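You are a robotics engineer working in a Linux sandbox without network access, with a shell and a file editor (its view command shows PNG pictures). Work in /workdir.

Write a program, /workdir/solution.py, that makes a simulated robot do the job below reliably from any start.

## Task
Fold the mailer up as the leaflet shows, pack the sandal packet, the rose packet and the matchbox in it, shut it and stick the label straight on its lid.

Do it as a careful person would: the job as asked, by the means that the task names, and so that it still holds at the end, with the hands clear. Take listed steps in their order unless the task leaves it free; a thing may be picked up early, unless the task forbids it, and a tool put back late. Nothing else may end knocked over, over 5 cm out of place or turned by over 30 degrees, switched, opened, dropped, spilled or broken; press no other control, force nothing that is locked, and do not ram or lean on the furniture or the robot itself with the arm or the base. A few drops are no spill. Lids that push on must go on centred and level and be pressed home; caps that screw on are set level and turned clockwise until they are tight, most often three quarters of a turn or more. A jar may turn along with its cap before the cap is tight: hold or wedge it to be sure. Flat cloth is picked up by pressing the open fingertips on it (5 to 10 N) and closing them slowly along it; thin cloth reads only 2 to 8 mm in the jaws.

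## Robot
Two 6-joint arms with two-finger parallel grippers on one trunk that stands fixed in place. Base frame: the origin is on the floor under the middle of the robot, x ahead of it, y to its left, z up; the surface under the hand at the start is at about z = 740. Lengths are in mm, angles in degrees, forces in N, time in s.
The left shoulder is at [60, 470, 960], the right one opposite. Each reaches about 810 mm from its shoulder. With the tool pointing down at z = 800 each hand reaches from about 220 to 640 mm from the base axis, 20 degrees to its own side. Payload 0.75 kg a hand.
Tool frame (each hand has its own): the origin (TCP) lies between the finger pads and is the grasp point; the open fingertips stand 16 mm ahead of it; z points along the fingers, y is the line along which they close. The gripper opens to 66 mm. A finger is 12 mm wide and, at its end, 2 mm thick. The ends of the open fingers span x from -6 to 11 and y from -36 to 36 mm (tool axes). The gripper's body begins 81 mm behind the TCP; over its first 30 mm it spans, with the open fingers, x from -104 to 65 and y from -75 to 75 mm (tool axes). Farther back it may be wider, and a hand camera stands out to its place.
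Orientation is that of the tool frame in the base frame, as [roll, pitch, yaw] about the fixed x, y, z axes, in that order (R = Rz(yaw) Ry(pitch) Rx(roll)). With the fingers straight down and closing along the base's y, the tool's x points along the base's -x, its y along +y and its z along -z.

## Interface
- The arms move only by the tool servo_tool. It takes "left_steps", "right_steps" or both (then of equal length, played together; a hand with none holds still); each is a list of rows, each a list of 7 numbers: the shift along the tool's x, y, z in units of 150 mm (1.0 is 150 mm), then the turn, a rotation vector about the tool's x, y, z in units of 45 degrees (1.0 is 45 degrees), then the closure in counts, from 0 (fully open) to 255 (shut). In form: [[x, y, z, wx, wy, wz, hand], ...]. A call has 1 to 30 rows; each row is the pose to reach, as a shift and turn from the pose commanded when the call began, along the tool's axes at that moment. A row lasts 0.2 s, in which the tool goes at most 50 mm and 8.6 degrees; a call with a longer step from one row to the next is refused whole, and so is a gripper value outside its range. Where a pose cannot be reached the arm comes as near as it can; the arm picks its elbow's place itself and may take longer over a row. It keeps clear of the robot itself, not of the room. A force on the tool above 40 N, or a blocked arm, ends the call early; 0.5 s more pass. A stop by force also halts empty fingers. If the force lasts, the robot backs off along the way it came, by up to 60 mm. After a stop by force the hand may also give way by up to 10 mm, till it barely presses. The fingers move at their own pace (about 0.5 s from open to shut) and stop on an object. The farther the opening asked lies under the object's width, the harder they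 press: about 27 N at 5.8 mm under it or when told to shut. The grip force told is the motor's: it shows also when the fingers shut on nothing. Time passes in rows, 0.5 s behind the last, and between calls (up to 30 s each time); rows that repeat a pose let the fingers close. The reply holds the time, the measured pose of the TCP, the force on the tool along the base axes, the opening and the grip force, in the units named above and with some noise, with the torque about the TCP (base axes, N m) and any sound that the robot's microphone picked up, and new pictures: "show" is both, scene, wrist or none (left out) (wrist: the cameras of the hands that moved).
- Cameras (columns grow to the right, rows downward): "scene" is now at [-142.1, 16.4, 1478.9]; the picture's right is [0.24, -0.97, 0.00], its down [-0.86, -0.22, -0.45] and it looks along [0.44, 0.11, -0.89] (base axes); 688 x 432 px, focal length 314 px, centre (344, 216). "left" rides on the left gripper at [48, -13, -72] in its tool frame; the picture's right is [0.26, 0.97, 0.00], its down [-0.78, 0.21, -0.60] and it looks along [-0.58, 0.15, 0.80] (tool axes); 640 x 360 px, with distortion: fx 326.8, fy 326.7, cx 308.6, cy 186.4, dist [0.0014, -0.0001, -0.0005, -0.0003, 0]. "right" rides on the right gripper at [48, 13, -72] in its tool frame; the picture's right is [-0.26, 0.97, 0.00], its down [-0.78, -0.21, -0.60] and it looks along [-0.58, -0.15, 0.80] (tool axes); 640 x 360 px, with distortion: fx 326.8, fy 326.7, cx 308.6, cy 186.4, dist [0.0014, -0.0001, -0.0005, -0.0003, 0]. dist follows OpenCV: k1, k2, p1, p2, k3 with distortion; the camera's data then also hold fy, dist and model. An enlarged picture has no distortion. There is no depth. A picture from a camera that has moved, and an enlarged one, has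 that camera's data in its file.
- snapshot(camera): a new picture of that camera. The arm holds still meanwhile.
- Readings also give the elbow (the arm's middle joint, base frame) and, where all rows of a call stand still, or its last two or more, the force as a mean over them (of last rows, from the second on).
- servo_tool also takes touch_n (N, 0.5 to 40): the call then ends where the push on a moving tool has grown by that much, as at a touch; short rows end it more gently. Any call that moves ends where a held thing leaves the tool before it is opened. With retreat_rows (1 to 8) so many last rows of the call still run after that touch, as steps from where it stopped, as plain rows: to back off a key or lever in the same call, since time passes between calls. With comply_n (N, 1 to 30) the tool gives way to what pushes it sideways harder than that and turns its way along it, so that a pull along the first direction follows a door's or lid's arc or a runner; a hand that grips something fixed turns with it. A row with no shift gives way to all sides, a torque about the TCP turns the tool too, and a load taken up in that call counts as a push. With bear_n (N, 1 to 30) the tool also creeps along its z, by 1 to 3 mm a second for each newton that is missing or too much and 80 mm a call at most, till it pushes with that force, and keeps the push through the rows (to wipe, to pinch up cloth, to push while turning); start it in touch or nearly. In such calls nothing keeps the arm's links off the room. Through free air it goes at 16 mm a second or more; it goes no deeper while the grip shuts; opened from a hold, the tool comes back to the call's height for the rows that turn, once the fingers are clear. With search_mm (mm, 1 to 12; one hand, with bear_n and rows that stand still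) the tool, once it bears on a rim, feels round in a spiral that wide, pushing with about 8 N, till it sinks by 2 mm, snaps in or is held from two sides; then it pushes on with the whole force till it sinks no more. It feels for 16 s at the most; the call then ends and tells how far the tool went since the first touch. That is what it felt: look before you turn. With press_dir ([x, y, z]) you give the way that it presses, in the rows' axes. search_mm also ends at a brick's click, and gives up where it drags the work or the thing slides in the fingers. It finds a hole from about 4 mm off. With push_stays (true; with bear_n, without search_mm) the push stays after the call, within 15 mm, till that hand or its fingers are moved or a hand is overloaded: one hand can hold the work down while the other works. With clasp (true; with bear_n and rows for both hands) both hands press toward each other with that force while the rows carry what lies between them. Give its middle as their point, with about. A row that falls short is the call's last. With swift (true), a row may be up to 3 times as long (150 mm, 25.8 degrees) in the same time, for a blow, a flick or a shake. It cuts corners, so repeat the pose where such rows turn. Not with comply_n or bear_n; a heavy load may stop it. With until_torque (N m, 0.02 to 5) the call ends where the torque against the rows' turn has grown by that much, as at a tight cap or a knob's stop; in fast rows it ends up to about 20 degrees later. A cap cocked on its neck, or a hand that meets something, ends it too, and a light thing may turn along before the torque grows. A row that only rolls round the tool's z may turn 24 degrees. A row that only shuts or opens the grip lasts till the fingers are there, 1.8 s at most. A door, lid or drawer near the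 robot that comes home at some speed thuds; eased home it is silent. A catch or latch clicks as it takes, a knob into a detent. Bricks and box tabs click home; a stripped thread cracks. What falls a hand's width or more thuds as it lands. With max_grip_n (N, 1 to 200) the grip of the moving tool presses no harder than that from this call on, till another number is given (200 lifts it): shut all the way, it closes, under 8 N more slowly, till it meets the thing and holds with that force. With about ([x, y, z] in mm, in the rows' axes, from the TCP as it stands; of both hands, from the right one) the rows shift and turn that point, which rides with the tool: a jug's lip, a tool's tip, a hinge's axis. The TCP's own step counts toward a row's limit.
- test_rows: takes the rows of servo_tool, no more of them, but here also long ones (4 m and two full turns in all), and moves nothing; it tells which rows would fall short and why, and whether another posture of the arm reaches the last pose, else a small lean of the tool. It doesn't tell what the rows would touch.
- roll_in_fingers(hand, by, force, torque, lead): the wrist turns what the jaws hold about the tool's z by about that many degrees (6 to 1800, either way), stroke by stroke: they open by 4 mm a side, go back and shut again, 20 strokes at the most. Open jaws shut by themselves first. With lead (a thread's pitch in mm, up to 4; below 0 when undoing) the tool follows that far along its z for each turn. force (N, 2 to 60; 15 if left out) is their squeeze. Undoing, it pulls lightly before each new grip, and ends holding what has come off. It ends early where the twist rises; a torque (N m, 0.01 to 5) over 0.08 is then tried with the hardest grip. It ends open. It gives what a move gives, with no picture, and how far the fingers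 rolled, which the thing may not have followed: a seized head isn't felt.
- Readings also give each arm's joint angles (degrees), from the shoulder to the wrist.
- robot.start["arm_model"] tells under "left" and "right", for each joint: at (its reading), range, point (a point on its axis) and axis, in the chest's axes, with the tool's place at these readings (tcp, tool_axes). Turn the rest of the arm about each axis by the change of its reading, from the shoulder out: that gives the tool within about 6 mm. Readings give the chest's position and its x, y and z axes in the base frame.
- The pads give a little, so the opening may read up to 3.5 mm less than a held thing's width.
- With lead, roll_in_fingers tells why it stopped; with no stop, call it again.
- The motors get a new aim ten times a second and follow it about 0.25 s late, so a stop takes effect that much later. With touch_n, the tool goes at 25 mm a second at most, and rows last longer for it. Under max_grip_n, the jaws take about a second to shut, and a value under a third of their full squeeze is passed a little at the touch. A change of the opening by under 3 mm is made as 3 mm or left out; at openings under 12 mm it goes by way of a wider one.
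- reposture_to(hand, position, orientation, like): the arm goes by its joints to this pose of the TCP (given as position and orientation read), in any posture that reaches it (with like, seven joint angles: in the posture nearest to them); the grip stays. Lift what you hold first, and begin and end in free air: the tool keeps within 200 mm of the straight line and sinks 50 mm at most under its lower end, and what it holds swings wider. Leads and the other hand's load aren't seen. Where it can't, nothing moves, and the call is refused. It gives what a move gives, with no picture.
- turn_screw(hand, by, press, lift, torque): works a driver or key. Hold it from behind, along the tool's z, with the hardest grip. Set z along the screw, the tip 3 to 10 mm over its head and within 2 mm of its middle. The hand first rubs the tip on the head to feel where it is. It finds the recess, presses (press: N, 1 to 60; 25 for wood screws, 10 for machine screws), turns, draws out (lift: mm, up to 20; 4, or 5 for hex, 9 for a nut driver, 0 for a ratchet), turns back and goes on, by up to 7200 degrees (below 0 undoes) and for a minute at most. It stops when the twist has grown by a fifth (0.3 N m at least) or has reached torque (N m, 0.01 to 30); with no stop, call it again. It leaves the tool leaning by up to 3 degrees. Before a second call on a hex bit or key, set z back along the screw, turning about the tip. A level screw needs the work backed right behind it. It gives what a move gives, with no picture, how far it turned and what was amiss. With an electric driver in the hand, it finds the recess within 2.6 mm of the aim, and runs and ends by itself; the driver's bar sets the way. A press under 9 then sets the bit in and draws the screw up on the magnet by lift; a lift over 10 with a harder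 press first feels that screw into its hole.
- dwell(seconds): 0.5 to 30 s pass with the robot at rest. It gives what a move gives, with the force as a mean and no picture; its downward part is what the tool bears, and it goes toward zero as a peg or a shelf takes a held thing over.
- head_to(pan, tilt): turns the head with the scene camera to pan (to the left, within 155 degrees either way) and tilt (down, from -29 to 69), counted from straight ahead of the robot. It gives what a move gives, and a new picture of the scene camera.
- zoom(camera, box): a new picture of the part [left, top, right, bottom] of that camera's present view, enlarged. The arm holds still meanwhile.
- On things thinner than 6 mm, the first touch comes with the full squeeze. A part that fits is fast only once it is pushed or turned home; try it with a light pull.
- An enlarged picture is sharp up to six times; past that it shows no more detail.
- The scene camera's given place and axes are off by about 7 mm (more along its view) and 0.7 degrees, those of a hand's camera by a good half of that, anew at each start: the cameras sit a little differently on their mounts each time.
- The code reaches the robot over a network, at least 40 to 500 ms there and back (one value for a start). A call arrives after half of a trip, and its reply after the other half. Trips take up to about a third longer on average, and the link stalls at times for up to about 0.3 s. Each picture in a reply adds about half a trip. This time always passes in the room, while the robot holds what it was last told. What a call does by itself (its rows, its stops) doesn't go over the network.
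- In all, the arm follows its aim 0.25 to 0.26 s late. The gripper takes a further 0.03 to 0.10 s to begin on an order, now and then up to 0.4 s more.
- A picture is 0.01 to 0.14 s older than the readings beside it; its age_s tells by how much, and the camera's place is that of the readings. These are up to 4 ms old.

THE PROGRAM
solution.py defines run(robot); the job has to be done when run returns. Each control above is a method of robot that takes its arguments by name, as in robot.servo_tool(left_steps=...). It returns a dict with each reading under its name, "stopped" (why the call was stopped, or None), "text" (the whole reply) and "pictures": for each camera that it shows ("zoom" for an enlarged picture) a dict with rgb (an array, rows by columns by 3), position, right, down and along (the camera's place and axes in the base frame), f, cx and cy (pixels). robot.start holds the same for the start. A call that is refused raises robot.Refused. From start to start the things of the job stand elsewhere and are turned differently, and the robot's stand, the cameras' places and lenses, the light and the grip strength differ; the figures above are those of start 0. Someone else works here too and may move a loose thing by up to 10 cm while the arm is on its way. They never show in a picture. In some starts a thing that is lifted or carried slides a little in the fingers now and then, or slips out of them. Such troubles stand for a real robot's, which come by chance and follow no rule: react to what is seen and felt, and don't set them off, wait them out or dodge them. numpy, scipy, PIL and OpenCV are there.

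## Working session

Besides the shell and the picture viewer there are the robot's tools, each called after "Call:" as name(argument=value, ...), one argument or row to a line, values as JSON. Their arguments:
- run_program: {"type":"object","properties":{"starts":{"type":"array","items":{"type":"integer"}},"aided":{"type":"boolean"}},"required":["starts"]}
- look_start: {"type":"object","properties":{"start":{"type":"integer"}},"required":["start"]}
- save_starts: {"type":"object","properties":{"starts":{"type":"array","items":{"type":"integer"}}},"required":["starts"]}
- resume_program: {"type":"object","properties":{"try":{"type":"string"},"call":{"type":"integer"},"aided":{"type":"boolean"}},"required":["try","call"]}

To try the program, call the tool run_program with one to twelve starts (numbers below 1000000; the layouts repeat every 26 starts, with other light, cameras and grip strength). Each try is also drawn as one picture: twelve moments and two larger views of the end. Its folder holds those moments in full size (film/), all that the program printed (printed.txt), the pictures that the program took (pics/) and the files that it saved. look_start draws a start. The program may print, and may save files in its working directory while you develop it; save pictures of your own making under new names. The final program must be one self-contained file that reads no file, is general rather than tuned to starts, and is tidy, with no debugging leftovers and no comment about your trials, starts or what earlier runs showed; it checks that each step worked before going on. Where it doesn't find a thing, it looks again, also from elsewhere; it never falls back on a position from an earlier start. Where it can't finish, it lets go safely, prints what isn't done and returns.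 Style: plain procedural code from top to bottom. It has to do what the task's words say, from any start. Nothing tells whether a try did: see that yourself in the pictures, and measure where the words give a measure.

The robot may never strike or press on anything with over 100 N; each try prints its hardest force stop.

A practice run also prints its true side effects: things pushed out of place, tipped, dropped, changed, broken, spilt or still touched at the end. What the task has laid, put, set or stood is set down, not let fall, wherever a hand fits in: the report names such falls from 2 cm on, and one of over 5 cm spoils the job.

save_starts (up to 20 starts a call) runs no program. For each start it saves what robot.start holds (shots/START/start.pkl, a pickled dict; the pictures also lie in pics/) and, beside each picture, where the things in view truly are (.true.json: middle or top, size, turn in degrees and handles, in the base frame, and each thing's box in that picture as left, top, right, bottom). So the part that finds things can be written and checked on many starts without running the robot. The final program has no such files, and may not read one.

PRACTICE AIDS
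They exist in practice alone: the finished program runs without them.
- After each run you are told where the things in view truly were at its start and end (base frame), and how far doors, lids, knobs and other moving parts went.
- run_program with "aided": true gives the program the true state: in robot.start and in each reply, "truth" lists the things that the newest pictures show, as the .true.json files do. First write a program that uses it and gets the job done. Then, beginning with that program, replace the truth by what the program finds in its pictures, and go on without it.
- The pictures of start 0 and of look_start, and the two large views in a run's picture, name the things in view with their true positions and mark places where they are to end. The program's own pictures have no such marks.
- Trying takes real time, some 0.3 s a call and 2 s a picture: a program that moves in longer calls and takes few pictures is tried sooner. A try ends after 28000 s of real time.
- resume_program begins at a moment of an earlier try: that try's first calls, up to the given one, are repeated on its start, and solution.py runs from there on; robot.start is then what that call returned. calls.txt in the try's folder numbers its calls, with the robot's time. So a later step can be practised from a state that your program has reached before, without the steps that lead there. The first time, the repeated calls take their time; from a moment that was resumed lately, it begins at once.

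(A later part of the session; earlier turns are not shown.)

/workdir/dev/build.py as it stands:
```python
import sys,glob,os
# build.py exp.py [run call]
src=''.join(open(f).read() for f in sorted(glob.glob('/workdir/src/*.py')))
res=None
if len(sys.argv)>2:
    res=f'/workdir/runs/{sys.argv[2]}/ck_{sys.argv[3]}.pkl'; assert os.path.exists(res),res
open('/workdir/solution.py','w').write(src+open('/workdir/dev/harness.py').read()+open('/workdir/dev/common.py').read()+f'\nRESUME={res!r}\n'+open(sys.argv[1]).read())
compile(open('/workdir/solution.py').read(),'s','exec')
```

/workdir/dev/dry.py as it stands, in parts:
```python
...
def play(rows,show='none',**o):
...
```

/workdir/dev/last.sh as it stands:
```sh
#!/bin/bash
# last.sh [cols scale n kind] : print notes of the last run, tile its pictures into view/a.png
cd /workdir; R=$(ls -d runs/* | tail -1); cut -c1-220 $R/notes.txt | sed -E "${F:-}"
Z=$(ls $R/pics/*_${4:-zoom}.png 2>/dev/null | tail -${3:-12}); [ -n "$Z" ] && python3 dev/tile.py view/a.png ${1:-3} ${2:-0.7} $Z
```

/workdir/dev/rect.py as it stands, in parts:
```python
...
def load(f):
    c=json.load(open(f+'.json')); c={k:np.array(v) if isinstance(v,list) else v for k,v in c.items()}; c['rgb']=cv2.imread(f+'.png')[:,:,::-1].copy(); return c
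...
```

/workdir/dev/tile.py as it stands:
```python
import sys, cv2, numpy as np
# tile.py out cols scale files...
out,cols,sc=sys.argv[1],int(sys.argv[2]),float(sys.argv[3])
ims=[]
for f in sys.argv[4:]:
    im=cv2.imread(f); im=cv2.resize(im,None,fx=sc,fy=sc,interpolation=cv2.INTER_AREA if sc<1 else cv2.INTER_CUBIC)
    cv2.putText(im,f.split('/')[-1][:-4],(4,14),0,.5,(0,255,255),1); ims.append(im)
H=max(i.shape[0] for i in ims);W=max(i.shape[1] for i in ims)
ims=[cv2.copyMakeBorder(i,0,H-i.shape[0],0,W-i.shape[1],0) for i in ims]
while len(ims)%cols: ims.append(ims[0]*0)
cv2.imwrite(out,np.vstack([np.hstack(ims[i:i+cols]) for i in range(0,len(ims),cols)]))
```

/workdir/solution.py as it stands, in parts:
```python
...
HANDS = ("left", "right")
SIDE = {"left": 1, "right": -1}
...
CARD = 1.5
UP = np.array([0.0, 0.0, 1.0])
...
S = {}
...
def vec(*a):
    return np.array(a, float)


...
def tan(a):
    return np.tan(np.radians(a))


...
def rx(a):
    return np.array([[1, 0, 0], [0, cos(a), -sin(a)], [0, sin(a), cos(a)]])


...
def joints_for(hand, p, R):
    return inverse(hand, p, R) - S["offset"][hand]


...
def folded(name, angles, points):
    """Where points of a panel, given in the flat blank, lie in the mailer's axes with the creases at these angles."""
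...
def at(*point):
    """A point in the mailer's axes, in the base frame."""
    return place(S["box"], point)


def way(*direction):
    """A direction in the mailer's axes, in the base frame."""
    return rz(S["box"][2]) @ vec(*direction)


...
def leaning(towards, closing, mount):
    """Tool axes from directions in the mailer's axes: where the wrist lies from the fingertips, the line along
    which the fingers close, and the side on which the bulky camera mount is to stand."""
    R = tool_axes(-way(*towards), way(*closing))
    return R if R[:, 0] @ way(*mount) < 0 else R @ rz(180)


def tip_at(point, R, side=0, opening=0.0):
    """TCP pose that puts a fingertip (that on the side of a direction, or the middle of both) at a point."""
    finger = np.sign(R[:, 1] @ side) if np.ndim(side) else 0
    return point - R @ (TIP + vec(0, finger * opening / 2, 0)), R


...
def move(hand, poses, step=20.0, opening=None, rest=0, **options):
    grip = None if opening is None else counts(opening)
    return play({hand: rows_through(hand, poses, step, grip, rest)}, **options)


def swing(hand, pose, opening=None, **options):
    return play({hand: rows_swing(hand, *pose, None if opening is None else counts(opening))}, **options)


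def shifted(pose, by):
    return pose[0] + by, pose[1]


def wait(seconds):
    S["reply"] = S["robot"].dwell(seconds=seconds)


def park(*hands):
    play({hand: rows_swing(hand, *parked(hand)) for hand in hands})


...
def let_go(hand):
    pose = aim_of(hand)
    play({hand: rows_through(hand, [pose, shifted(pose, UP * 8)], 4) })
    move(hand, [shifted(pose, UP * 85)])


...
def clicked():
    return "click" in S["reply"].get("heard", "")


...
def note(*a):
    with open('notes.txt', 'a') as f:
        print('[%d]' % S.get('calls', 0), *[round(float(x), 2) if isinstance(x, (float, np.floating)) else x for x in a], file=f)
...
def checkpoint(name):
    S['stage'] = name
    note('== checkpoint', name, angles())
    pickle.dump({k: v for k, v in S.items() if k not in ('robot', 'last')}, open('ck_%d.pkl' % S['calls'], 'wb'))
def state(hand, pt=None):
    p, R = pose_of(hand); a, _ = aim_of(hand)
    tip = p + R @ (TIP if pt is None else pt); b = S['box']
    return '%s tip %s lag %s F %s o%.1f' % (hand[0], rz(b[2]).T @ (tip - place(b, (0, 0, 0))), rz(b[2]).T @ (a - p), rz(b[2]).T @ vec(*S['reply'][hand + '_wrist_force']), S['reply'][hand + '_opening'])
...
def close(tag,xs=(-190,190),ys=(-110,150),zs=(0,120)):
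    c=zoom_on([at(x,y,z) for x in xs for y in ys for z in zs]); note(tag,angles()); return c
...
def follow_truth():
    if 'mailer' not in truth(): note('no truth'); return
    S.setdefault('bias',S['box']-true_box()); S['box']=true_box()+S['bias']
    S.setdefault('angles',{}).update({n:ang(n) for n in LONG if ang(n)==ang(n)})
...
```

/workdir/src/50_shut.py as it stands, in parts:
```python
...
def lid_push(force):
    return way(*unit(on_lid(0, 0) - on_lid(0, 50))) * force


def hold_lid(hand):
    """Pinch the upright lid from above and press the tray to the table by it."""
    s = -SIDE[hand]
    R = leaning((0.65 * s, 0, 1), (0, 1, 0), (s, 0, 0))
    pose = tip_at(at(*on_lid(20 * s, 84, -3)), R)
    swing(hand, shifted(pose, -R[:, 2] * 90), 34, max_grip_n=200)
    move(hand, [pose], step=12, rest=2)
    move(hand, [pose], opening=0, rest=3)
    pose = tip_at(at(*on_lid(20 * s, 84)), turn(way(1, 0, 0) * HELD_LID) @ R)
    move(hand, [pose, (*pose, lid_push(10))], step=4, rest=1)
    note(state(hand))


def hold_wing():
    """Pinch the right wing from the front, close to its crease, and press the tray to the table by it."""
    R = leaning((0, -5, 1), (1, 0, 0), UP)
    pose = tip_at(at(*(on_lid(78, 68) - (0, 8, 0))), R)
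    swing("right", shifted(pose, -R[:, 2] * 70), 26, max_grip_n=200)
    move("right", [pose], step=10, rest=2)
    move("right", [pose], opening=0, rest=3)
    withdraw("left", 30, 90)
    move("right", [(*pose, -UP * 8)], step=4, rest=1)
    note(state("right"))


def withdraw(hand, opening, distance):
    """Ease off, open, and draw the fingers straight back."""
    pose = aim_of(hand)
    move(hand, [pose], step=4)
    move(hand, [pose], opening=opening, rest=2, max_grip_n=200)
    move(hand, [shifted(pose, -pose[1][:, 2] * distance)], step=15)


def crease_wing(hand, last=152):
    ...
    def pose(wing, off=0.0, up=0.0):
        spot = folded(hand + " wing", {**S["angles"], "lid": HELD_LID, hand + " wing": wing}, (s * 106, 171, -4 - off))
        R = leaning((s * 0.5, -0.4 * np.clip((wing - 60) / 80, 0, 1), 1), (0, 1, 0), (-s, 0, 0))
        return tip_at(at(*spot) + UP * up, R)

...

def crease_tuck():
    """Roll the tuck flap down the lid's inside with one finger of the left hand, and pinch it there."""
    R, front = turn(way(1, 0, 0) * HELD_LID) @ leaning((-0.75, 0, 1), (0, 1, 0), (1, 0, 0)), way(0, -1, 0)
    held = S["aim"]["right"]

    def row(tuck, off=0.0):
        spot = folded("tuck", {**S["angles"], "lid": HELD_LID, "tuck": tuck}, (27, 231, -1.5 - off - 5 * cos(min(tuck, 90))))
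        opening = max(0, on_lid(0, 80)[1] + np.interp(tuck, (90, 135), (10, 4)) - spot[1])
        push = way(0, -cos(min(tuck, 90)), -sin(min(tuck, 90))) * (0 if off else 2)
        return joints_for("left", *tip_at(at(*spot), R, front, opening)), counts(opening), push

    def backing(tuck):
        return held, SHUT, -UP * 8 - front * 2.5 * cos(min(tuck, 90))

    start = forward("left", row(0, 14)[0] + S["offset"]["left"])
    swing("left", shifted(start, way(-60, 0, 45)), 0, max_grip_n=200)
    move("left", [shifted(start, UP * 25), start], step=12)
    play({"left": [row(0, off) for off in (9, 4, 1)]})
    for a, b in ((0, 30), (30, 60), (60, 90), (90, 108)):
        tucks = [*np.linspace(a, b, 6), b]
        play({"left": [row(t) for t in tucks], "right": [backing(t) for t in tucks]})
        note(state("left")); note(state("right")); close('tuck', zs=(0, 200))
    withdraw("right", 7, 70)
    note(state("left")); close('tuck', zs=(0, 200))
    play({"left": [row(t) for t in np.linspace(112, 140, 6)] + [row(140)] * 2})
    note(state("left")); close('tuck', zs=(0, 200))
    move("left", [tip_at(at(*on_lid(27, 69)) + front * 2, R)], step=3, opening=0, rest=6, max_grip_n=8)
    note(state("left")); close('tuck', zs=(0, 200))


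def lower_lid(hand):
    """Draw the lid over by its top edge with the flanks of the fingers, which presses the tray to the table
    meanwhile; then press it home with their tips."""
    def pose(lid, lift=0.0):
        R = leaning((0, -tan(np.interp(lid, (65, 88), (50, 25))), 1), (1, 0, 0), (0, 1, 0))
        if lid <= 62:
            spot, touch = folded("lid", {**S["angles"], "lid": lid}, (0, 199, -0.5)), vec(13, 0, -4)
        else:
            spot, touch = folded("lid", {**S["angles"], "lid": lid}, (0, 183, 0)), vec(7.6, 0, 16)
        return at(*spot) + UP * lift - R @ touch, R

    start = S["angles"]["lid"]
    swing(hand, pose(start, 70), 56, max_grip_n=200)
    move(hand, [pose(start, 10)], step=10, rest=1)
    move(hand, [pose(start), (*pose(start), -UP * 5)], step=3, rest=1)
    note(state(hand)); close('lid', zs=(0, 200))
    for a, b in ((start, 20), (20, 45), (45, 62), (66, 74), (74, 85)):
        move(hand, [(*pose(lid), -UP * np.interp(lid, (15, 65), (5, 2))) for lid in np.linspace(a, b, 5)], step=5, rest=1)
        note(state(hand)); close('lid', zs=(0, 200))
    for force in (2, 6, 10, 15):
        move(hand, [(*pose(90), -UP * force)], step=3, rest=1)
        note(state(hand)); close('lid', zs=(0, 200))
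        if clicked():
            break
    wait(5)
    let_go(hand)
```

View /workdir/view/a.png

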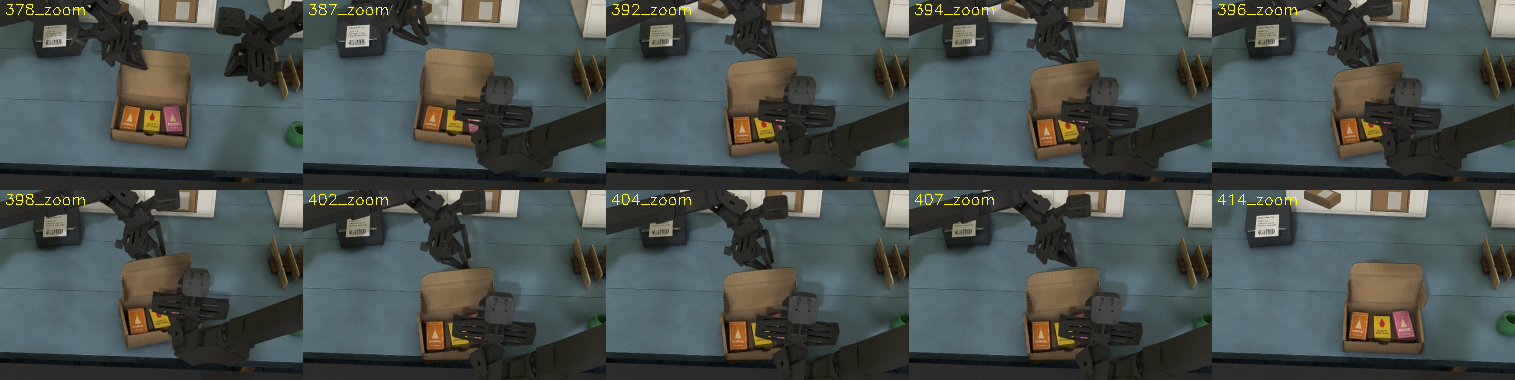

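```bash
cd /workdir
python3 - <<'EOF'
s=open('/workdir/src/50_shut.py').read()
old=open('/workdir/runs/052_start13/solution.py').read()
a=old.index('def crease_tuck'); b=old.index('def lower_lid'); tuck=old[a:b]
a=s.index('def hold_lid'); b=s.index('def withdraw')
s=s[:a]+old[old.index('def hold_lid'):old.index('def withdraw')]+s[b:]
s=s[:s.index('def crease_tuck')]+tuck
s=s.replace("0, 1), 1), (0, 1, 0), (-s, 0, 0))","0, 1), 1), (0, 1, 0), (1, 0, 0))")
s+='''def lower_lid():
    """Draw the lid over by its top edge with the flanks of the left fingers, which presses the tray to the table
    meanwhile, and steer the right wing in with the right fingertips; then press the lid home."""
    def pose(lid, lift=0.0):
        R = leaning((0, -tan(np.interp(lid, (65, 88), (50, 25))), 1), (1, 0, 0), (0, 1, 0))
        spot, touch = ((0, 199, -0.5), vec(13, 0, -4)) if lid <= 62 else ((0, 183, 0), vec(7.6, 0, 16))
        return at(*folded("lid", {**S["angles"], "lid": lid}, spot)) + UP * lift - R @ touch, R

    def guide(lid, off=0.0):
        spot = folded("right wing", {**S["angles"], "lid": lid, "right wing": 96}, (104, 167, -3 - off))
        return tip_at(at(*spot), leaning((1.2, 0.1, 1), (0, 1, 0), (1, 0, 0)))

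    def row(hand, pose, push=0.0):
        return joints_for(hand, *pose), S["grip"][hand], -UP * push

    start = S["angles"]["lid"]
    swing("right", shifted(guide(start, 50), UP * 20), 0, max_grip_n=200)
    swing("left", pose(start, 70), 56)
    move("left", [pose(start, 10)], step=10, rest=1)
    move("left", [pose(start), (*pose(start), -UP * 4)], step=3, rest=1)
    move("right", [guide(start, 15), guide(start)], step=6, rest=1)
    note(state("left")); close('lid', zs=(0, 200))
    for a, b in ((start, 20), (20, 50)):
        lids = [*np.linspace(a, b, 9), b]
        play({"left": [row("left", pose(lid), np.interp(lid, (15, 65), (4, 2))) for lid in lids],
              "right": [row("right", guide(lid)) for lid in lids]})
        note(state("left")); close('lid', zs=(0, 200))
    move("right", [guide(50, 40), shifted(guide(50, 70), UP * 40)])
    for a, b in ((50, 62), (66, 74), (74, 85)):
        move("left", [(*pose(lid), -UP * 2) for lid in np.linspace(a, b, 5)], step=5, rest=1)
        note(state("left")); close('lid', zs=(0, 200))
    for force in (2, 6, 10, 15):
        move("left", [(*pose(90), -UP * force)], step=3, rest=1)
        note(state("left")); close('lid', zs=(0, 200))
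        if clicked():
            break
    wait(5)
    let_go("left")
'''
open('/workdir/src/50_shut.py','w').write(s)
EOF
cat > dev/e23.py <<'EOF'
def experiment():
    S['watch']=[]; S['angles'].update(lid=-2,tuck=104)
    lower_lid(); park(*HANDS); close('shut',zs=(0,200)); follow_truth(); checkpoint('shut')
EOF
python3 dev/build.py dev/e23.py 052_start13 336 && python3 dev/dry.py
```

```text
dry run done
```

Call:
resume_program(
  try="052_start13",
  call=336,
  aided=true,
)

```text
start 13: the program ran to its end; ended at 905 s after 30 calls; force stops 0; side effects: none; picture: runs/055_start13/film.png
truly, at the start (base frame, mm): mailer middle [345.0, -61.0, 741.0], turned -97.0 degrees; sandal packet middle [479.0, -261.0, 751.0], turned 126.0 degrees; mailer inside top [349.0, -62.0, 742.0], turned -97.0 degrees; rose packet middle [578.0, -277.0, 751.0], turned -85.0 degrees; matchbox middle [311.0, -288.0, 748.0], turned -100.0 degrees; label middle [575.0, 231.0, 815.0], turned -82.0 degrees; mailer right inner wall middle [326.0, -222.0, 741.0], turned to 0.0 degrees (shut 90.0, open 0.0); mailer right wall top middle [329.0, -197.0, 741.0], turned to -0.0 degrees (shut 90.0, open 0.0); mailer right outer wall middle [332.0, -170.0, 741.0], turned to -0.0 degrees (shut 90.0, open 0.0); mailer right back ear middle [405.0, -174.0, 741.0], turned to 0.0 degrees (shut 90.0, open 0.0); green pot middle [330.0, -360.0, 762.0], turned -90.0 degrees; mailer right front ear middle [260.0, -157.0, 741.0], turned to -0.0 degrees (shut 90.0, open 0.0); mailer right lid wing middle [483.0, -173.0, 741.0], turned to 0.0 degrees (shut 90.0, open 0.0); mailer back wall middle [419.0, -70.0, 741.0], turned to -0.0 degrees (shut 90.0, open 0.0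); mailer front wall middle [271.0, -52.0, 741.0], turned to 0.0 degrees (shut 90.0, open 0.0); mailer left front ear middle [284.0, 52.0, 741.0], turned to -0.0 degrees (shut 90.0, open 0.0)
truly, at the end (base frame, mm): mailer middle [370.0, -20.0, 741.0], turned -90.0 degrees; sandal packet middle [369.0, 29.0, 753.0], turned -93.0 degrees; mailer inside top [374.0, -20.0, 742.0], turned -90.0 degrees; rose packet middle [381.0, -71.0, 753.0], turned -80.0 degrees; matchbox middle [374.0, -23.0, 750.0], turned -88.0 degrees; label middle [575.0, 231.0, 815.0], turned -82.0 degrees; purple pot middle [330.0, -436.0, 762.0], turned -90.0 degrees; green pot middle [330.0, -360.0, 762.0], turned -90.0 degrees; red pot middle [330.0, -512.0, 762.0], turned -90.0 degrees; yellow pot middle [330.0, -588.0, 762.0], turned -90.0 degrees; short divider middle [515.0, -431.0, 761.0], turned 0.0 degrees; short divider middle [515.0, -395.0, 761.0], turned 0.0 degrees; long divider middle [515.0, -359.0, 761.0], turned 0.0 degrees; gift box middle [515.0, -590.0, 777.0], turned -90.0 degrees; mailer right lid wing middle [366.0, -98.0, 799.0], turned to 87.6 degrees (shut 90.0, open 0.0); mailer right wall top middle [370.0, -104.0, 789.0], turned to 87.2 degrees (shut 90.0, open 0.0)
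truly, parts that move: mailer right inner wall turns from 90 (shut) to 0 (open) degrees: 0 at the start, 0 to 91.9 on the way, 91.9 at the end; mailer right wall top turns from 90 (shut) to 0 (open) degrees: -0 at the start, -0 to 87.2 on the way, 87.2 at the end; mailer right outer wall turns from 90 (shut) to 0 (open) degrees: -0 at the start, -0 to 89.4 on the way, 89.4 at the end; mailer right back ear turns from 90 (shut) to 0 (open) degrees: 0 at the start, 0 to 0 on the way, 0 at the end; mailer right front ear turns from 90 (shut) to 0 (open) degrees: -0 at the start, -0 to 89.4 on the way, 89.4 at the end; mailer right lid wing turns from 90 (shut) to 0 (open) degrees: 0 at the start, 0 to 127.8 on the way, 87.6 at the end; mailer back wall turns from 90 (shut) to 0 (open) degrees: -0 at the start, -0 to 91.7 on the way, 91.5 at the end; mailer front wall turns from 90 (shut) to 0 (open) degrees: 0 at the start, 0 to 89.5 on the way, 89.3 at the end
```

```bash
cd /workdir && F='s/ oR=.*lid=/ lid=/;s/e[LR][FB]=[0-9]* //g;s/ [oti][LR]=[0-9]*//g' dev/last.sh 4 0.55 12
```

```text
[341] l tip [  0.5  76.5 143.5] lag [-0.4  1.9  0.3] F [4.  2.2 9.2] o56.2
[342] lid [370, -22, 741] y-90 t0 B=90 lid=-2 tuck=104 wL=87 wR=95
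[343] l tip [  0.8  39.9 138.6] lag [-0.8  0.6 -0.1] F [11.3  5.1  1.3] o56.0
[344] lid [370, -22, 741] y-90 t0 B=92 lid=17 tuck=104 wL=87 wR=97
[345] l tip [ -0.8  -4.3 107.8] lag [0.8 2.  1.6] F [2.9 0.4 4.3] o55.8
[346] lid [370, -20, 741] y-90 t0 F=90 lid=49 tuck=104 wL=87 wR=93
[348] l tip [ -1.8 -12.8  91.1] lag [ 1.8 -1.5  1.2] F [2.1 0.3 4.3] o56.0
[349] lid [371, -20, 741] y-90 t0 F=90 B=92 lid=61 tuck=104 wL=88 wR=88
[350] l tip [ -0.3 -25.6  73.7] lag [0.2 0.1 2.5] F [ 2.5  0.8 -2.8] o56.0
[351] lid [371, -20, 741] y-90 t0 F=90 B=92 lid=75 tuck=104 wL=88 wR=88
[352] l tip [ -0.6 -28.4  58.4] lag [0.5 0.4 1.1] F [-10.8  -4.4   2.5] o56.0
[353] lid [371, -20, 741] y-90 t0 F=90 B=92 lid=85 tuck=103 wL=88 wR=88
[354] l tip [ -0.8 -28.5  50.6] lag [0.7 0.3 1.3] F [-5.9 -2.   2.9] o56.0
[355] lid [371, -20, 741] y-90 t0 F=89 B=92 lid=90 tuck=103 wL=89 wR=89
[356] l tip [ -1.5 -29.   48. ] lag [1.4 0.7 3.9] F [6.  1.5 8. ] o56.2
[357] lid [371, -20, 741] y-90 t0 F=89 B=92 lid=91 tuck=101 wL=89 wR=89
[358] l tip [ -1.5 -29.   47.7] lag [1.5 0.8 4.2] F [ 5.3  1.5 12.3] o56.2
[359] lid [371, -20, 741] y-90 t0 F=89 B=92 lid=92 tuck=102 wL=89 wR=89
[360] l tip [ -1.6 -29.1  47.7] lag [1.6 0.9 4.3] F [ 9.2  4.2 16.5] o56.2
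[361] lid [371, -20, 741] y-90 t0 F=89 B=92 lid=92 tuck=102 wL=89 wR=89
[366] shut [370, -20, 741] y-90 t0 wR=88
[366] == checkpoint shut [370, -20, 741] y-90 t0 wR=88
```

View /workdir/view/a.png

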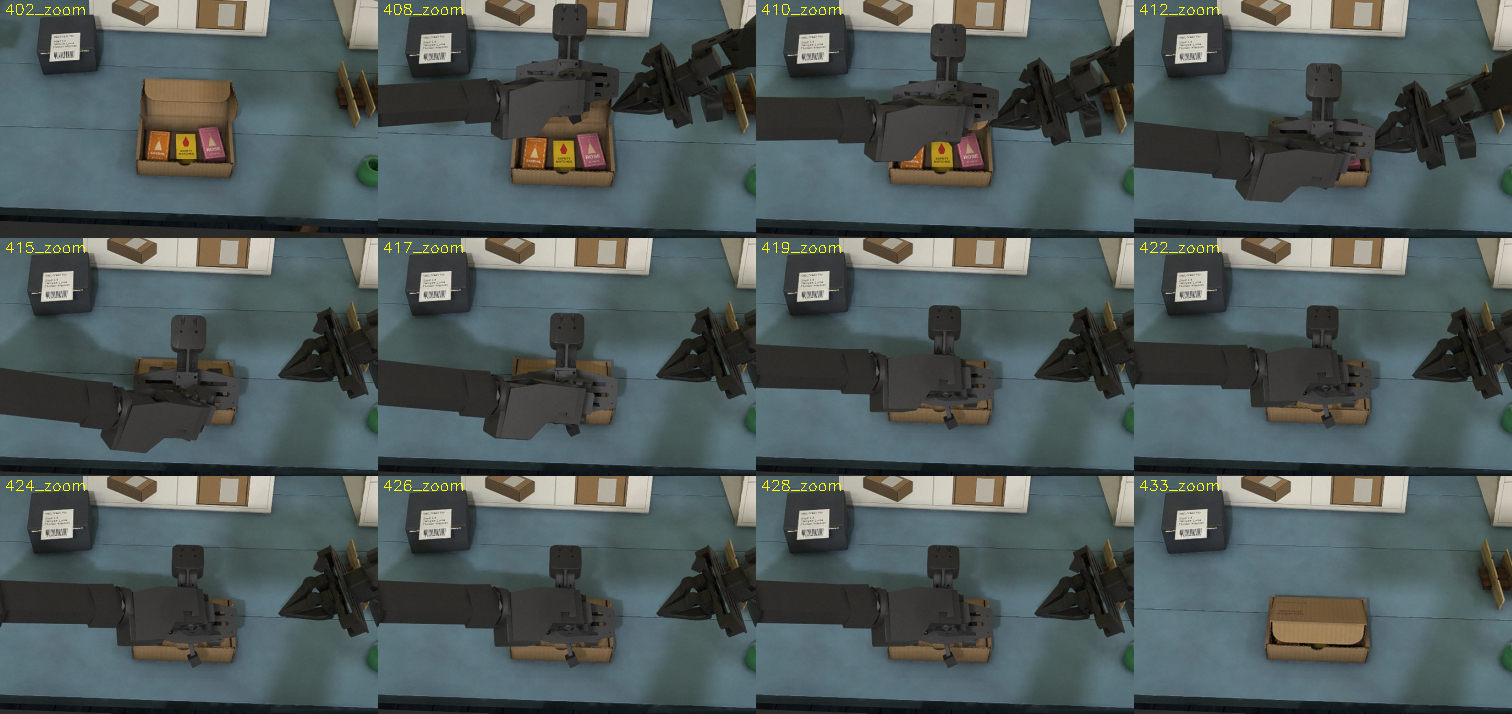

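```bash
cd /workdir
python3 - <<'EOF'
import pickle
d=pickle.load(open('/workdir/runs/055_start13/log.pkl','rb'))
for e in d['log']:
    if e['n']>=355:
        r=e['reply']; print(e['n'],e['name'],r.get('heard'),[(t['name'][7:],t['now'],t.get('shut_open')) for t in r.get('truth',[]) if t['name'] in('mailer lid','mailer tuck flap')])
EOF
ls runs/055_start13/film; cat runs/055_start13/printed.txt | tail -5
```

```text
355 zoom None [('lid', 90.0, [90.0, 0.0]), ('tuck flap', 102.9, [90.0, 0.0])]
356 servo_tool None [('lid', 91.4, [90.0, 0.0]), ('tuck flap', 101.4, [90.0, 0.0])]
357 zoom None [('lid', 91.4, [90.0, 0.0]), ('tuck flap', 101.4, [90.0, 0.0])]
358 servo_tool None [('lid', 91.5, [90.0, 0.0]), ('tuck flap', 101.7, [90.0, 0.0])]
359 zoom None [('lid', 91.5, [90.0, 0.0]), ('tuck flap', 101.7, [90.0, 0.0])]
360 servo_tool None [('lid', 91.5, [90.0, 0.0]), ('tuck flap', 102.2, [90.0, 0.0])]
361 zoom None [('lid', 91.5, [90.0, 0.0]), ('tuck flap', 102.2, [90.0, 0.0])]
362 dwell None [('lid', 91.5, [90.0, 0.0]), ('tuck flap', 103.0, [90.0, 0.0])]
363 servo_tool None [('lid', 90.1, [90.0, 0.0]), ('tuck flap', 103.0, [90.0, 0.0])]
364 servo_tool None [('tuck flap', 103.0, [90.0, 0.0]), ('lid', 59.2, [90.0, 0.0])]
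365 servo_tool None []
366 zoom None []
00_794s.png
01_794s.png
02_842s.png
03_842s.png
04_842s.png
05_842s.png
06_888s.png
07_888s.png
08_888s.png
09_888s.png
10_905s.png
11_905s.png
```

View /workdir/runs/055_start13/film.png

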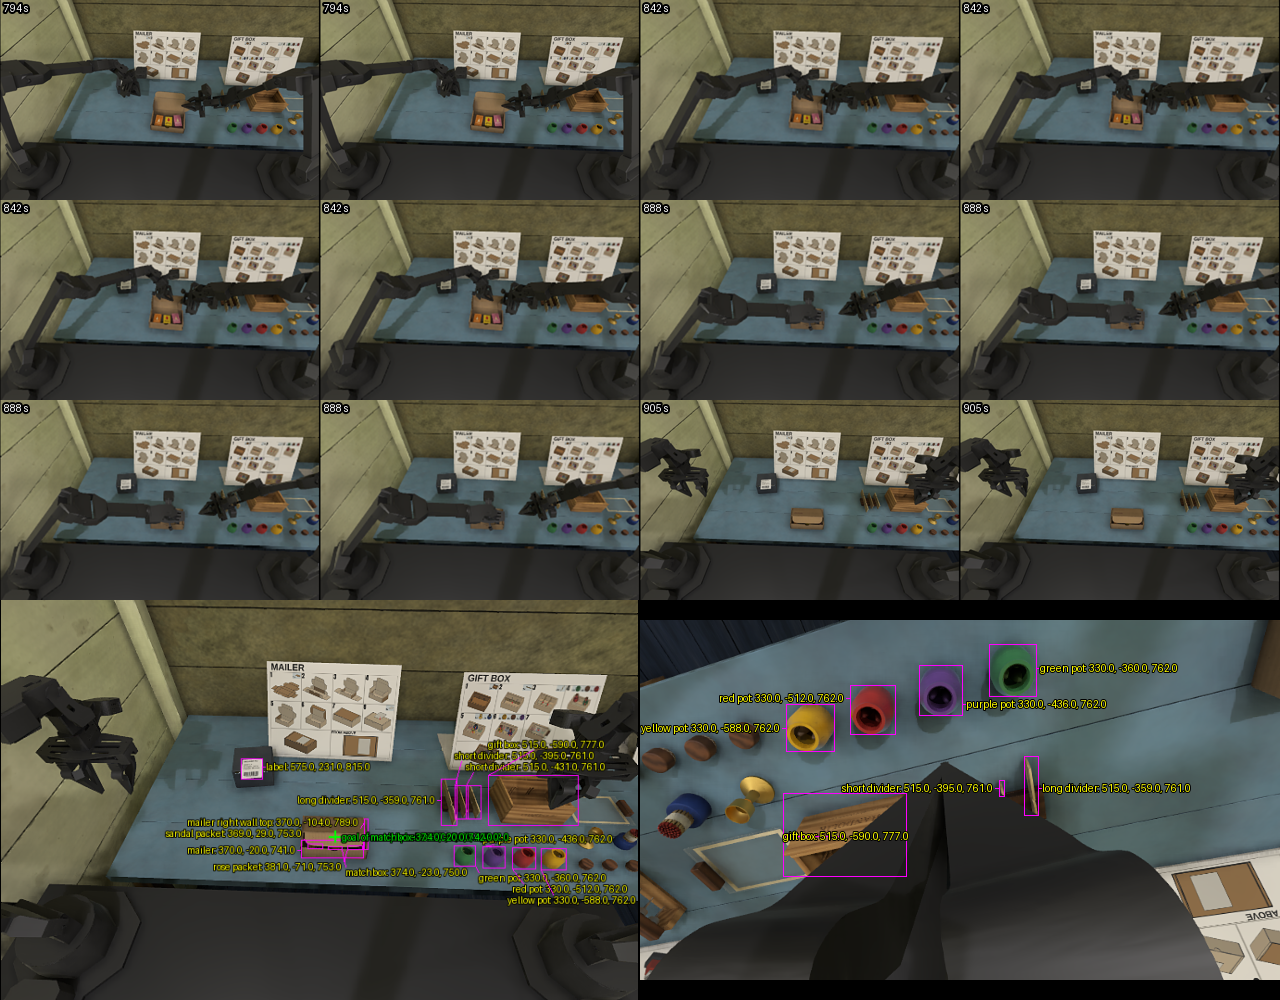

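```bash
cd /workdir && cp src/50_shut.py dev/old_shut_p3.txt && python3 - <<'EOF'
s=open('/workdir/src/50_shut.py').read()
old=open('/workdir/runs/053_start13/solution.py').read()
a=s.index('def hold_lid'); b=s.index('def withdraw')
s=s[:a]+old[old.index('def hold_lid'):old.index('def hold_wing')]+s[b:]
s=s[:s.index('def crease_tuck')]
s=s.replace("0, 1), 1), (0, 1, 0), (1, 0, 0))","0, 1), 1), (0, 1, 0), (-s, 0, 0))")
s+='''def crease_tuck(hand):
    """Take the tuck flap by its faces and turn it forward about its crease, leaning on the lid meanwhile."""
    def pose(tuck, lid, tilt=0):
        a, b = folded("tuck", {**S["angles"], "lid": lid, "tuck": tuck}, [(0, 212, CARD / 2), (0, 222, CARD / 2)])
        along = rx(tilt) @ (b - a)
        return tip_at(at(*a), leaning(along, np.cross(along, (1, 0, 0)), (-SIDE[hand], 0, 0)))

    start = pose(0, S["angles"]["lid"], 20)
    swing(hand, shifted(start, -start[1][:, 2] * 30 + UP * 30), 40, max_grip_n=200)
    move(hand, [start], step=10, rest=2)
    move(hand, [pose(22, -5)], opening=0, rest=3)
    move(hand, [(*pose(22, -5), lid_push(6))], step=4)
    note(state(hand)); close('tuck', zs=(0, 200))
    for part in (np.linspace(30, 70, 5), np.linspace(80, 108, 4)):
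        move(hand, [(*pose(tuck, -2 - tuck / 9), lid_push(6)) for tuck in part], step=8, rest=1)
        note(state(hand)); close('tuck', zs=(0, 200))
    wait(8)
    move(hand, [(*pose(tuck, -2 - tuck / 12), lid_push(4)) for tuck in (95, 80, 66)], step=8)
    withdraw(hand, 30, 60)


def lower_lid():
    """Draw the lid over by its top edge with the flanks of the left fingers, which presses the tray to the table
    meanwhile, steer the tuck flap in with the right fingertips, and press the lid home."""
    def pose(lid, lift=0.0):
        R = leaning((0, -tan(np.interp(lid, (0, 30, 66, 88), (32, 50, 50, 25))), 1), (1, 0, 0), (0, 1, 0))
        spot, touch = ((-12, 199, -0.5), vec(13, 0, -4)) if lid <= 63 else ((-12, 183, 0), vec(7.6, 0, 16))
        return at(*folded("lid", {**S["angles"], "lid": lid}, spot)) + UP * lift - R @ touch, R

    def guide(lid, tuck, off=0.0):
        spot = folded("tuck", {**S["angles"], "lid": lid, "tuck": tuck}, (52, 198 + np.interp(lid, (52, 70), (29, 20)), -3 - off))
        return tip_at(at(*spot), leaning((1.5, -0.8, np.interp(tuck, (60, 100), (1.5, 0.9))), (0, 1, 0), (1, 0, 0)))

    def row(hand, pose, push):
        return joints_for(hand, *pose), S["grip"][hand], push

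    start = S["angles"]["lid"]
    swing("left", pose(start, 70), 56, max_grip_n=200)
    move("left", [pose(start, 10)], step=10, rest=1)
    move("left", [pose(start), (*pose(start), -UP * 4)], step=3, rest=1)
    note(state("left")); close('lid', zs=(0, 200))
    move("left", [(*pose(lid), -UP * np.interp(lid, (15, 52), (4, 3))) for lid in np.linspace(start, 52, 10)], step=5, rest=1)
    note(state("left")); close('lid', zs=(0, 200))
    swing("right", shifted(guide(52, 60, 12), way(70, -20, 10)), 0)
    move("right", [guide(52, 60, 12)], step=12)
    move("right", [(*guide(52, tuck), way(0, 1, 0) * (tuck - 60) / 35) for tuck in np.linspace(60, 110, 6)], step=4, rest=1)
    note(state("right")); close('tuck in', zs=(0, 200))
    for a, b in ((52, 62), (64, 71)):
        lids = [*np.linspace(a, b, 7), b]
        play({"left": [row("left", pose(lid), -UP * 3) for lid in lids],
              "right": [row("right", guide(lid, 110), way(0, 1.5, 0)) for lid in lids]})
        note(state("left")); note(state("right")); close('lid', zs=(0, 200))
    move("right", [guide(71, 110, 12), shifted(guide(71, 110, 20), way(90, 0, 40))], step=12)
    move("left", [(*pose(lid), -UP * 2) for lid in np.linspace(71, 85, 5)], step=5, rest=1)
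    note(state("left")); close('lid', zs=(0, 200))
    for force in (2, 6, 10, 15, 20):
        move("left", [(*pose(90), -UP * force)], step=3, rest=1)
        note(state("left")); close('lid', zs=(0, 200))
        if clicked():
            break
    wait(5)
    let_go("left")
'''
open('/workdir/src/50_shut.py','w').write(s)
EOF
cat > dev/e23.py <<'EOF'
def experiment():
    S['watch']=['lid','left wing','right wing']; S['angles'].update({'right wing':90})
    withdraw('left',30,90); park('left'); close('wings',zs=(0,200)); S['angles']['lid']=-3; follow_truth(); checkpoint('wings')
    crease_tuck('right'); park('right'); S['angles'].update(lid=-5,tuck=62); close('creased',zs=(0,200)); follow_truth(); checkpoint('creased')
    S['watch']=[]
    lower_lid(); close('shut'); park(*HANDS); close('shut',zs=(0,200)); follow_truth(); checkpoint('shut')
EOF
python3 dev/build.py dev/e23.py 053_start13 314 && python3 dev/dry.py
```

```text
crease_tuck:1047<experiment:5 right joint5 -7.4 [ 65.  34.  77. -44.  63. 178.]
lower_lid:1076<experiment:7 right joint3 -11.5 [  58.    2.  147. -182.   19.  -20.]
lower_lid:1077<experiment:7 right joint3 -9.7 [  59.    4.  144. -180.   19.  -21.]
lower_lid:1078<experiment:7 right joint3 -12.1 [  57.   26.  135. -182.   46.  -13.]
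lower_lid:1082<experiment:7 right joint3 -12.2 [  57.   27.  135. -182.   47.  -13.]
lower_lid:1082<experiment:7 right plate -3.7 bar
lower_lid:1085<experiment:7 right joint3 -11.7 [  58.   25.  143. -182.   53.  -13.]
lower_lid:1085<experiment:7 right plate -10.3 bar
lower_lid:1085<experiment:7 right pots -3.9 d405
park:651<experiment:7 right joint3 2.7 [ 51.  14. 153. 167.  56. -11.]
dry run done
```

```bash
cd /workdir && python3 - <<'EOF'
s=open('/workdir/src/50_shut.py').read()
s=s.replace("np.cross(along, (1, 0, 0)), (-SIDE[hand], 0, 0)))","np.cross(along, (1, 0, 0)), (SIDE[hand], 0, 0)))")
s=s.replace("(52, 198 + np.interp(lid, (52, 70), (29, 20)), -3 - off)","(60, 198 + np.interp(lid, (52, 70), (27, 18)), -6 - off)")
s=s.replace("leaning((1.5, -0.8, np.interp(tuck, (60, 100), (1.5, 0.9))), (0, 1, 0), (1, 0, 0))","leaning((1.3, 0, 1), (0, 1, 0), UP)")
s=s.replace("((-12, 199, -0.5), vec(13, 0, -4)) if lid <= 63 else ((-12, 183, 0)","((-22, 199, -0.5), vec(13, 0, -4)) if lid <= 63 else ((-22, 183, 0)")
open('/workdir/src/50_shut.py','w').write(s)
EOF
python3 dev/build.py dev/e23.py 053_start13 314 && python3 dev/dry.py
```

```text
dry run done
```

Call:
resume_program(
  try="053_start13",
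  call=314,
  aided=true,
)

```text
start 13: the program ran to its end; ended at 921 s after 54 calls; force stops 0; side effects: none; picture: runs/056_start13/film.png
truly, at the start (base frame, mm): mailer middle [345.0, -61.0, 741.0], turned -97.0 degrees; sandal packet middle [479.0, -261.0, 751.0], turned 126.0 degrees; mailer inside top [349.0, -62.0, 742.0], turned -97.0 degrees; rose packet middle [578.0, -277.0, 751.0], turned -85.0 degrees; matchbox middle [311.0, -288.0, 748.0], turned -100.0 degrees; label middle [575.0, 231.0, 815.0], turned -82.0 degrees; mailer right inner wall middle [326.0, -222.0, 741.0], turned to 0.0 degrees (shut 90.0, open 0.0); mailer right wall top middle [329.0, -197.0, 741.0], turned to -0.0 degrees (shut 90.0, open 0.0); mailer right outer wall middle [332.0, -170.0, 741.0], turned to -0.0 degrees (shut 90.0, open 0.0); mailer right back ear middle [405.0, -174.0, 741.0], turned to 0.0 degrees (shut 90.0, open 0.0); green pot middle [330.0, -360.0, 762.0], turned -90.0 degrees; mailer right front ear middle [260.0, -157.0, 741.0], turned to -0.0 degrees (shut 90.0, open 0.0); mailer right lid wing middle [483.0, -173.0, 741.0], turned to 0.0 degrees (shut 90.0, open 0.0); mailer back wall middle [419.0, -70.0, 741.0], turned to -0.0 degrees (shut 90.0, open 0.0); mailer front wall middle [271.0, -52.0, 741.0], turned to 0.0 degrees (shut 90.0, open 0.0); mailer left front ear middle [284.0, 52.0, 741.0], turned to -0.0 degrees (shut 90.0, open 0.0)
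truly, at the end (base frame, mm): mailer middle [379.0, -23.0, 741.0], turned -80.0 degrees; sandal packet middle [363.0, 22.0, 753.0], turned -80.0 degrees; rose packet middle [385.0, -74.0, 753.0], turned -69.0 degrees; matchbox middle [370.0, -27.0, 750.0], turned -79.0 degrees; label middle [575.0, 231.0, 815.0], turned -82.0 degrees; purple pot middle [330.0, -436.0, 762.0], turned -90.0 degrees; green pot middle [330.0, -360.0, 762.0], turned -90.0 degrees; red pot middle [330.0, -512.0, 762.0], turned -90.0 degrees; yellow pot middle [330.0, -588.0, 762.0], turned -90.0 degrees; short divider middle [515.0, -431.0, 761.0], turned 0.0 degrees; short divider middle [515.0, -395.0, 761.0], turned 0.0 degrees; long divider middle [515.0, -359.0, 761.0], turned 0.0 degrees; gift box middle [515.0, -590.0, 777.0], turned -90.0 degrees; mailer right wall top middle [394.0, -106.0, 789.0], turned to 87.2 degrees (shut 90.0, open 0.0); brass burner middle [395.0, -710.0, 768.0], turned -90.0 degrees; mailer right outer wall middle [394.0, -108.0, 765.0], turned to 89.4 degrees (shut 90.0, open 0.0)
truly, parts that move: mailer right inner wall turns from 90 (shut) to 0 (open) degrees: 0 at the start, 0 to 91.9 on the way, 91.9 at the end; mailer right wall top turns from 90 (shut) to 0 (open) degrees: -0 at the start, -0 to 87.2 on the way, 87.2 at the end; mailer right outer wall turns from 90 (shut) to 0 (open) degrees: -0 at the start, -0 to 89.4 on the way, 89.4 at the end; mailer right back ear turns from 90 (shut) to 0 (open) degrees: 0 at the start, 0 to 0 on the way, 0 at the end; mailer right front ear turns from 90 (shut) to 0 (open) degrees: -0 at the start, -0 to -0 on the way, -0 at the end; mailer right lid wing turns from 90 (shut) to 0 (open) degrees: 0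 at the start, 0 to 90.3 on the way, 89.9 at the end; mailer back wall turns from 90 (shut) to 0 (open) degrees: -0 at the start, -0 to 91.7 on the way, 91.6 at the end; mailer front wall turns from 90 (shut) to 0 (open) degrees: 0 at the start, 0 to 91.7 on the way, 90.8 at the end
```

```bash
cd /workdir && F='s/ oR=.*lid=/ lid=/;s/e[LR][FB]=[0-9]* //g;s/ [oti][LR]=[0-9]*//g' dev/last.sh 4 0.5 20
```

```text
[319] wings [356, -28, 741] y-95 t0 F=89 B=90 lid=-1 tuck=0 wL=87 wR=90
[319] == checkpoint wings [356, -28, 741] y-95 t0 F=89 B=90 lid=-1 tuck=0 wL=87 wR=90
[323] r tip [  1.2  53.3 157.5] lag [-1.1  2.4  3.2] F [-3.3  2.1 10.9] o1.0
[324] tuck [374, -30, 741] y-95 t0 F=90 B=90 lid=7 tuck=8 wL=87 wR=90
[325] r tip [ -0.1  53.5 152.6] lag [0.  2.4 0.7] F [-0.2 -0.4 11.3] o1.0
[326] tuck [376, -28, 742] y-94 t1 F=90 B=90 lid=6 tuck=55 wL=87 wR=90
[327] r tip [ -0.3  61.9 146.2] lag [ 0.3 -0.7 -2.3] F [ 7.  -2.3 12.3] o1.0
[328] tuck [376, -28, 743] y-94 t2 F=90 B=90 lid=3 tuck=95 wL=87 wR=90
[335] creased [375, -29, 741] y-95 t0 wR=90
[335] == checkpoint creased [375, -29, 741] y-95 t0 wR=90
[338] l tip [-21.8  76.1 128. ] lag [-0.3  4.4  8.8] F [1.5 1.3 3.5] o56.0
[339] lid [375, -29, 741] y-95 t0 B=90 lid=1 tuck=54 wL=87 wR=90
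[340] l tip [-24.2  -5.2 103.7] lag [2.2 0.3 2.9] F [1.1 0.6 4.4] o56.0
[341] lid [360, -27, 741] y-95 t0 F=90 B=92 lid=47 tuck=54 wL=87 wR=90
[344] r tip [ 62.1 -39.4  87.5] lag [-2.1 -2.1 -1.2] F [ 4.5 -6.7  3.9] o0.0
[345] tuck in [379, -23, 741] y-80 t0 F=90 lid=55 tuck=75 wL=88 wR=90
[346] l tip [-24.9 -15.2  87.9] lag [2.8 0.7 4.1] F [1.  1.  3.9] o55.8
[346] r tip [ 62.1 -44.   75.2] lag [-2.1 -1.9 -0.6] F [-1.6  1.1  3.8] o0.0
[347] lid [379, -23, 741] y-80 t0 F=90 lid=65 tuck=66 wL=88 wR=90
[348] l tip [-23.5 -24.6  76.2] lag [1.5 0.1 4.2] F [ 0.1  0.  -3.7] o55.8
[348] r tip [ 62.9 -45.9  63.4] lag [-2.8 -2.9 -0.5] F [-1.4 -0.   3. ] o0.0
[349] lid [379, -23, 741] y-80 t0 F=90 lid=74 tuck=56 wL=88 wR=90
[351] l tip [-22.7 -28.1  58.3] lag [0.7 0.  1.1] F [-10.6  -3.9   2.9] o56.0
[352] lid [379, -23, 741] y-80 t0 F=90 B=92 lid=85 tuck=56 wL=88 wR=90
[353] l tip [-22.2 -27.9  54.8] lag [ 0.2 -0.3 -3. ] F [-12.4  -6.2   5.5] o55.8
[354] lid [379, -23, 741] y-80 t0 F=91 B=92 lid=87 tuck=47 wL=89 wR=90
[355] l tip [-22.5 -28.   53.9] lag [ 0.5 -0.3 -2.1] F [-3.8 -2.  11.2] o55.7
[356] lid [379, -23, 741] y-80 t0 F=92 B=92 lid=87 tuck=45 wL=89 wR=90
[357] l tip [-22.4 -28.   53.6] lag [ 0.4 -0.3 -1.8] F [ 6.2  2.4 16.5] o55.7
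[358] lid [379, -23, 741] y-80 t0 F=92 B=92 lid=87 tuck=40 wL=89 wR=90
[359] l tip [-22.4 -28.   53.5] lag [ 0.4 -0.3 -1.7] F [ 5.3  2.5 19.6] o55.7
[360] lid [379, -23, 741] y-80 t0 F=92 B=92 lid=88 tuck=37 wL=89 wR=90
[361] l tip [-22.5 -28.1  53.4] lag [ 0.5 -0.2 -1.6] F [-1.9  0.4 23.3] o55.7
[362] lid [379, -23, 741] y-80 t0 F=92 B=92 lid=88 tuck=34 wL=89 wR=90
[366] shut [379, -23, 741] y-80 t0 F=91 lid=54 tuck=44 wL=87 wR=90
[368] shut [379, -23, 741] y-80 t0 wR=90
[368] == checkpoint shut [379, -23, 741] y-80 t0 wR=90
```

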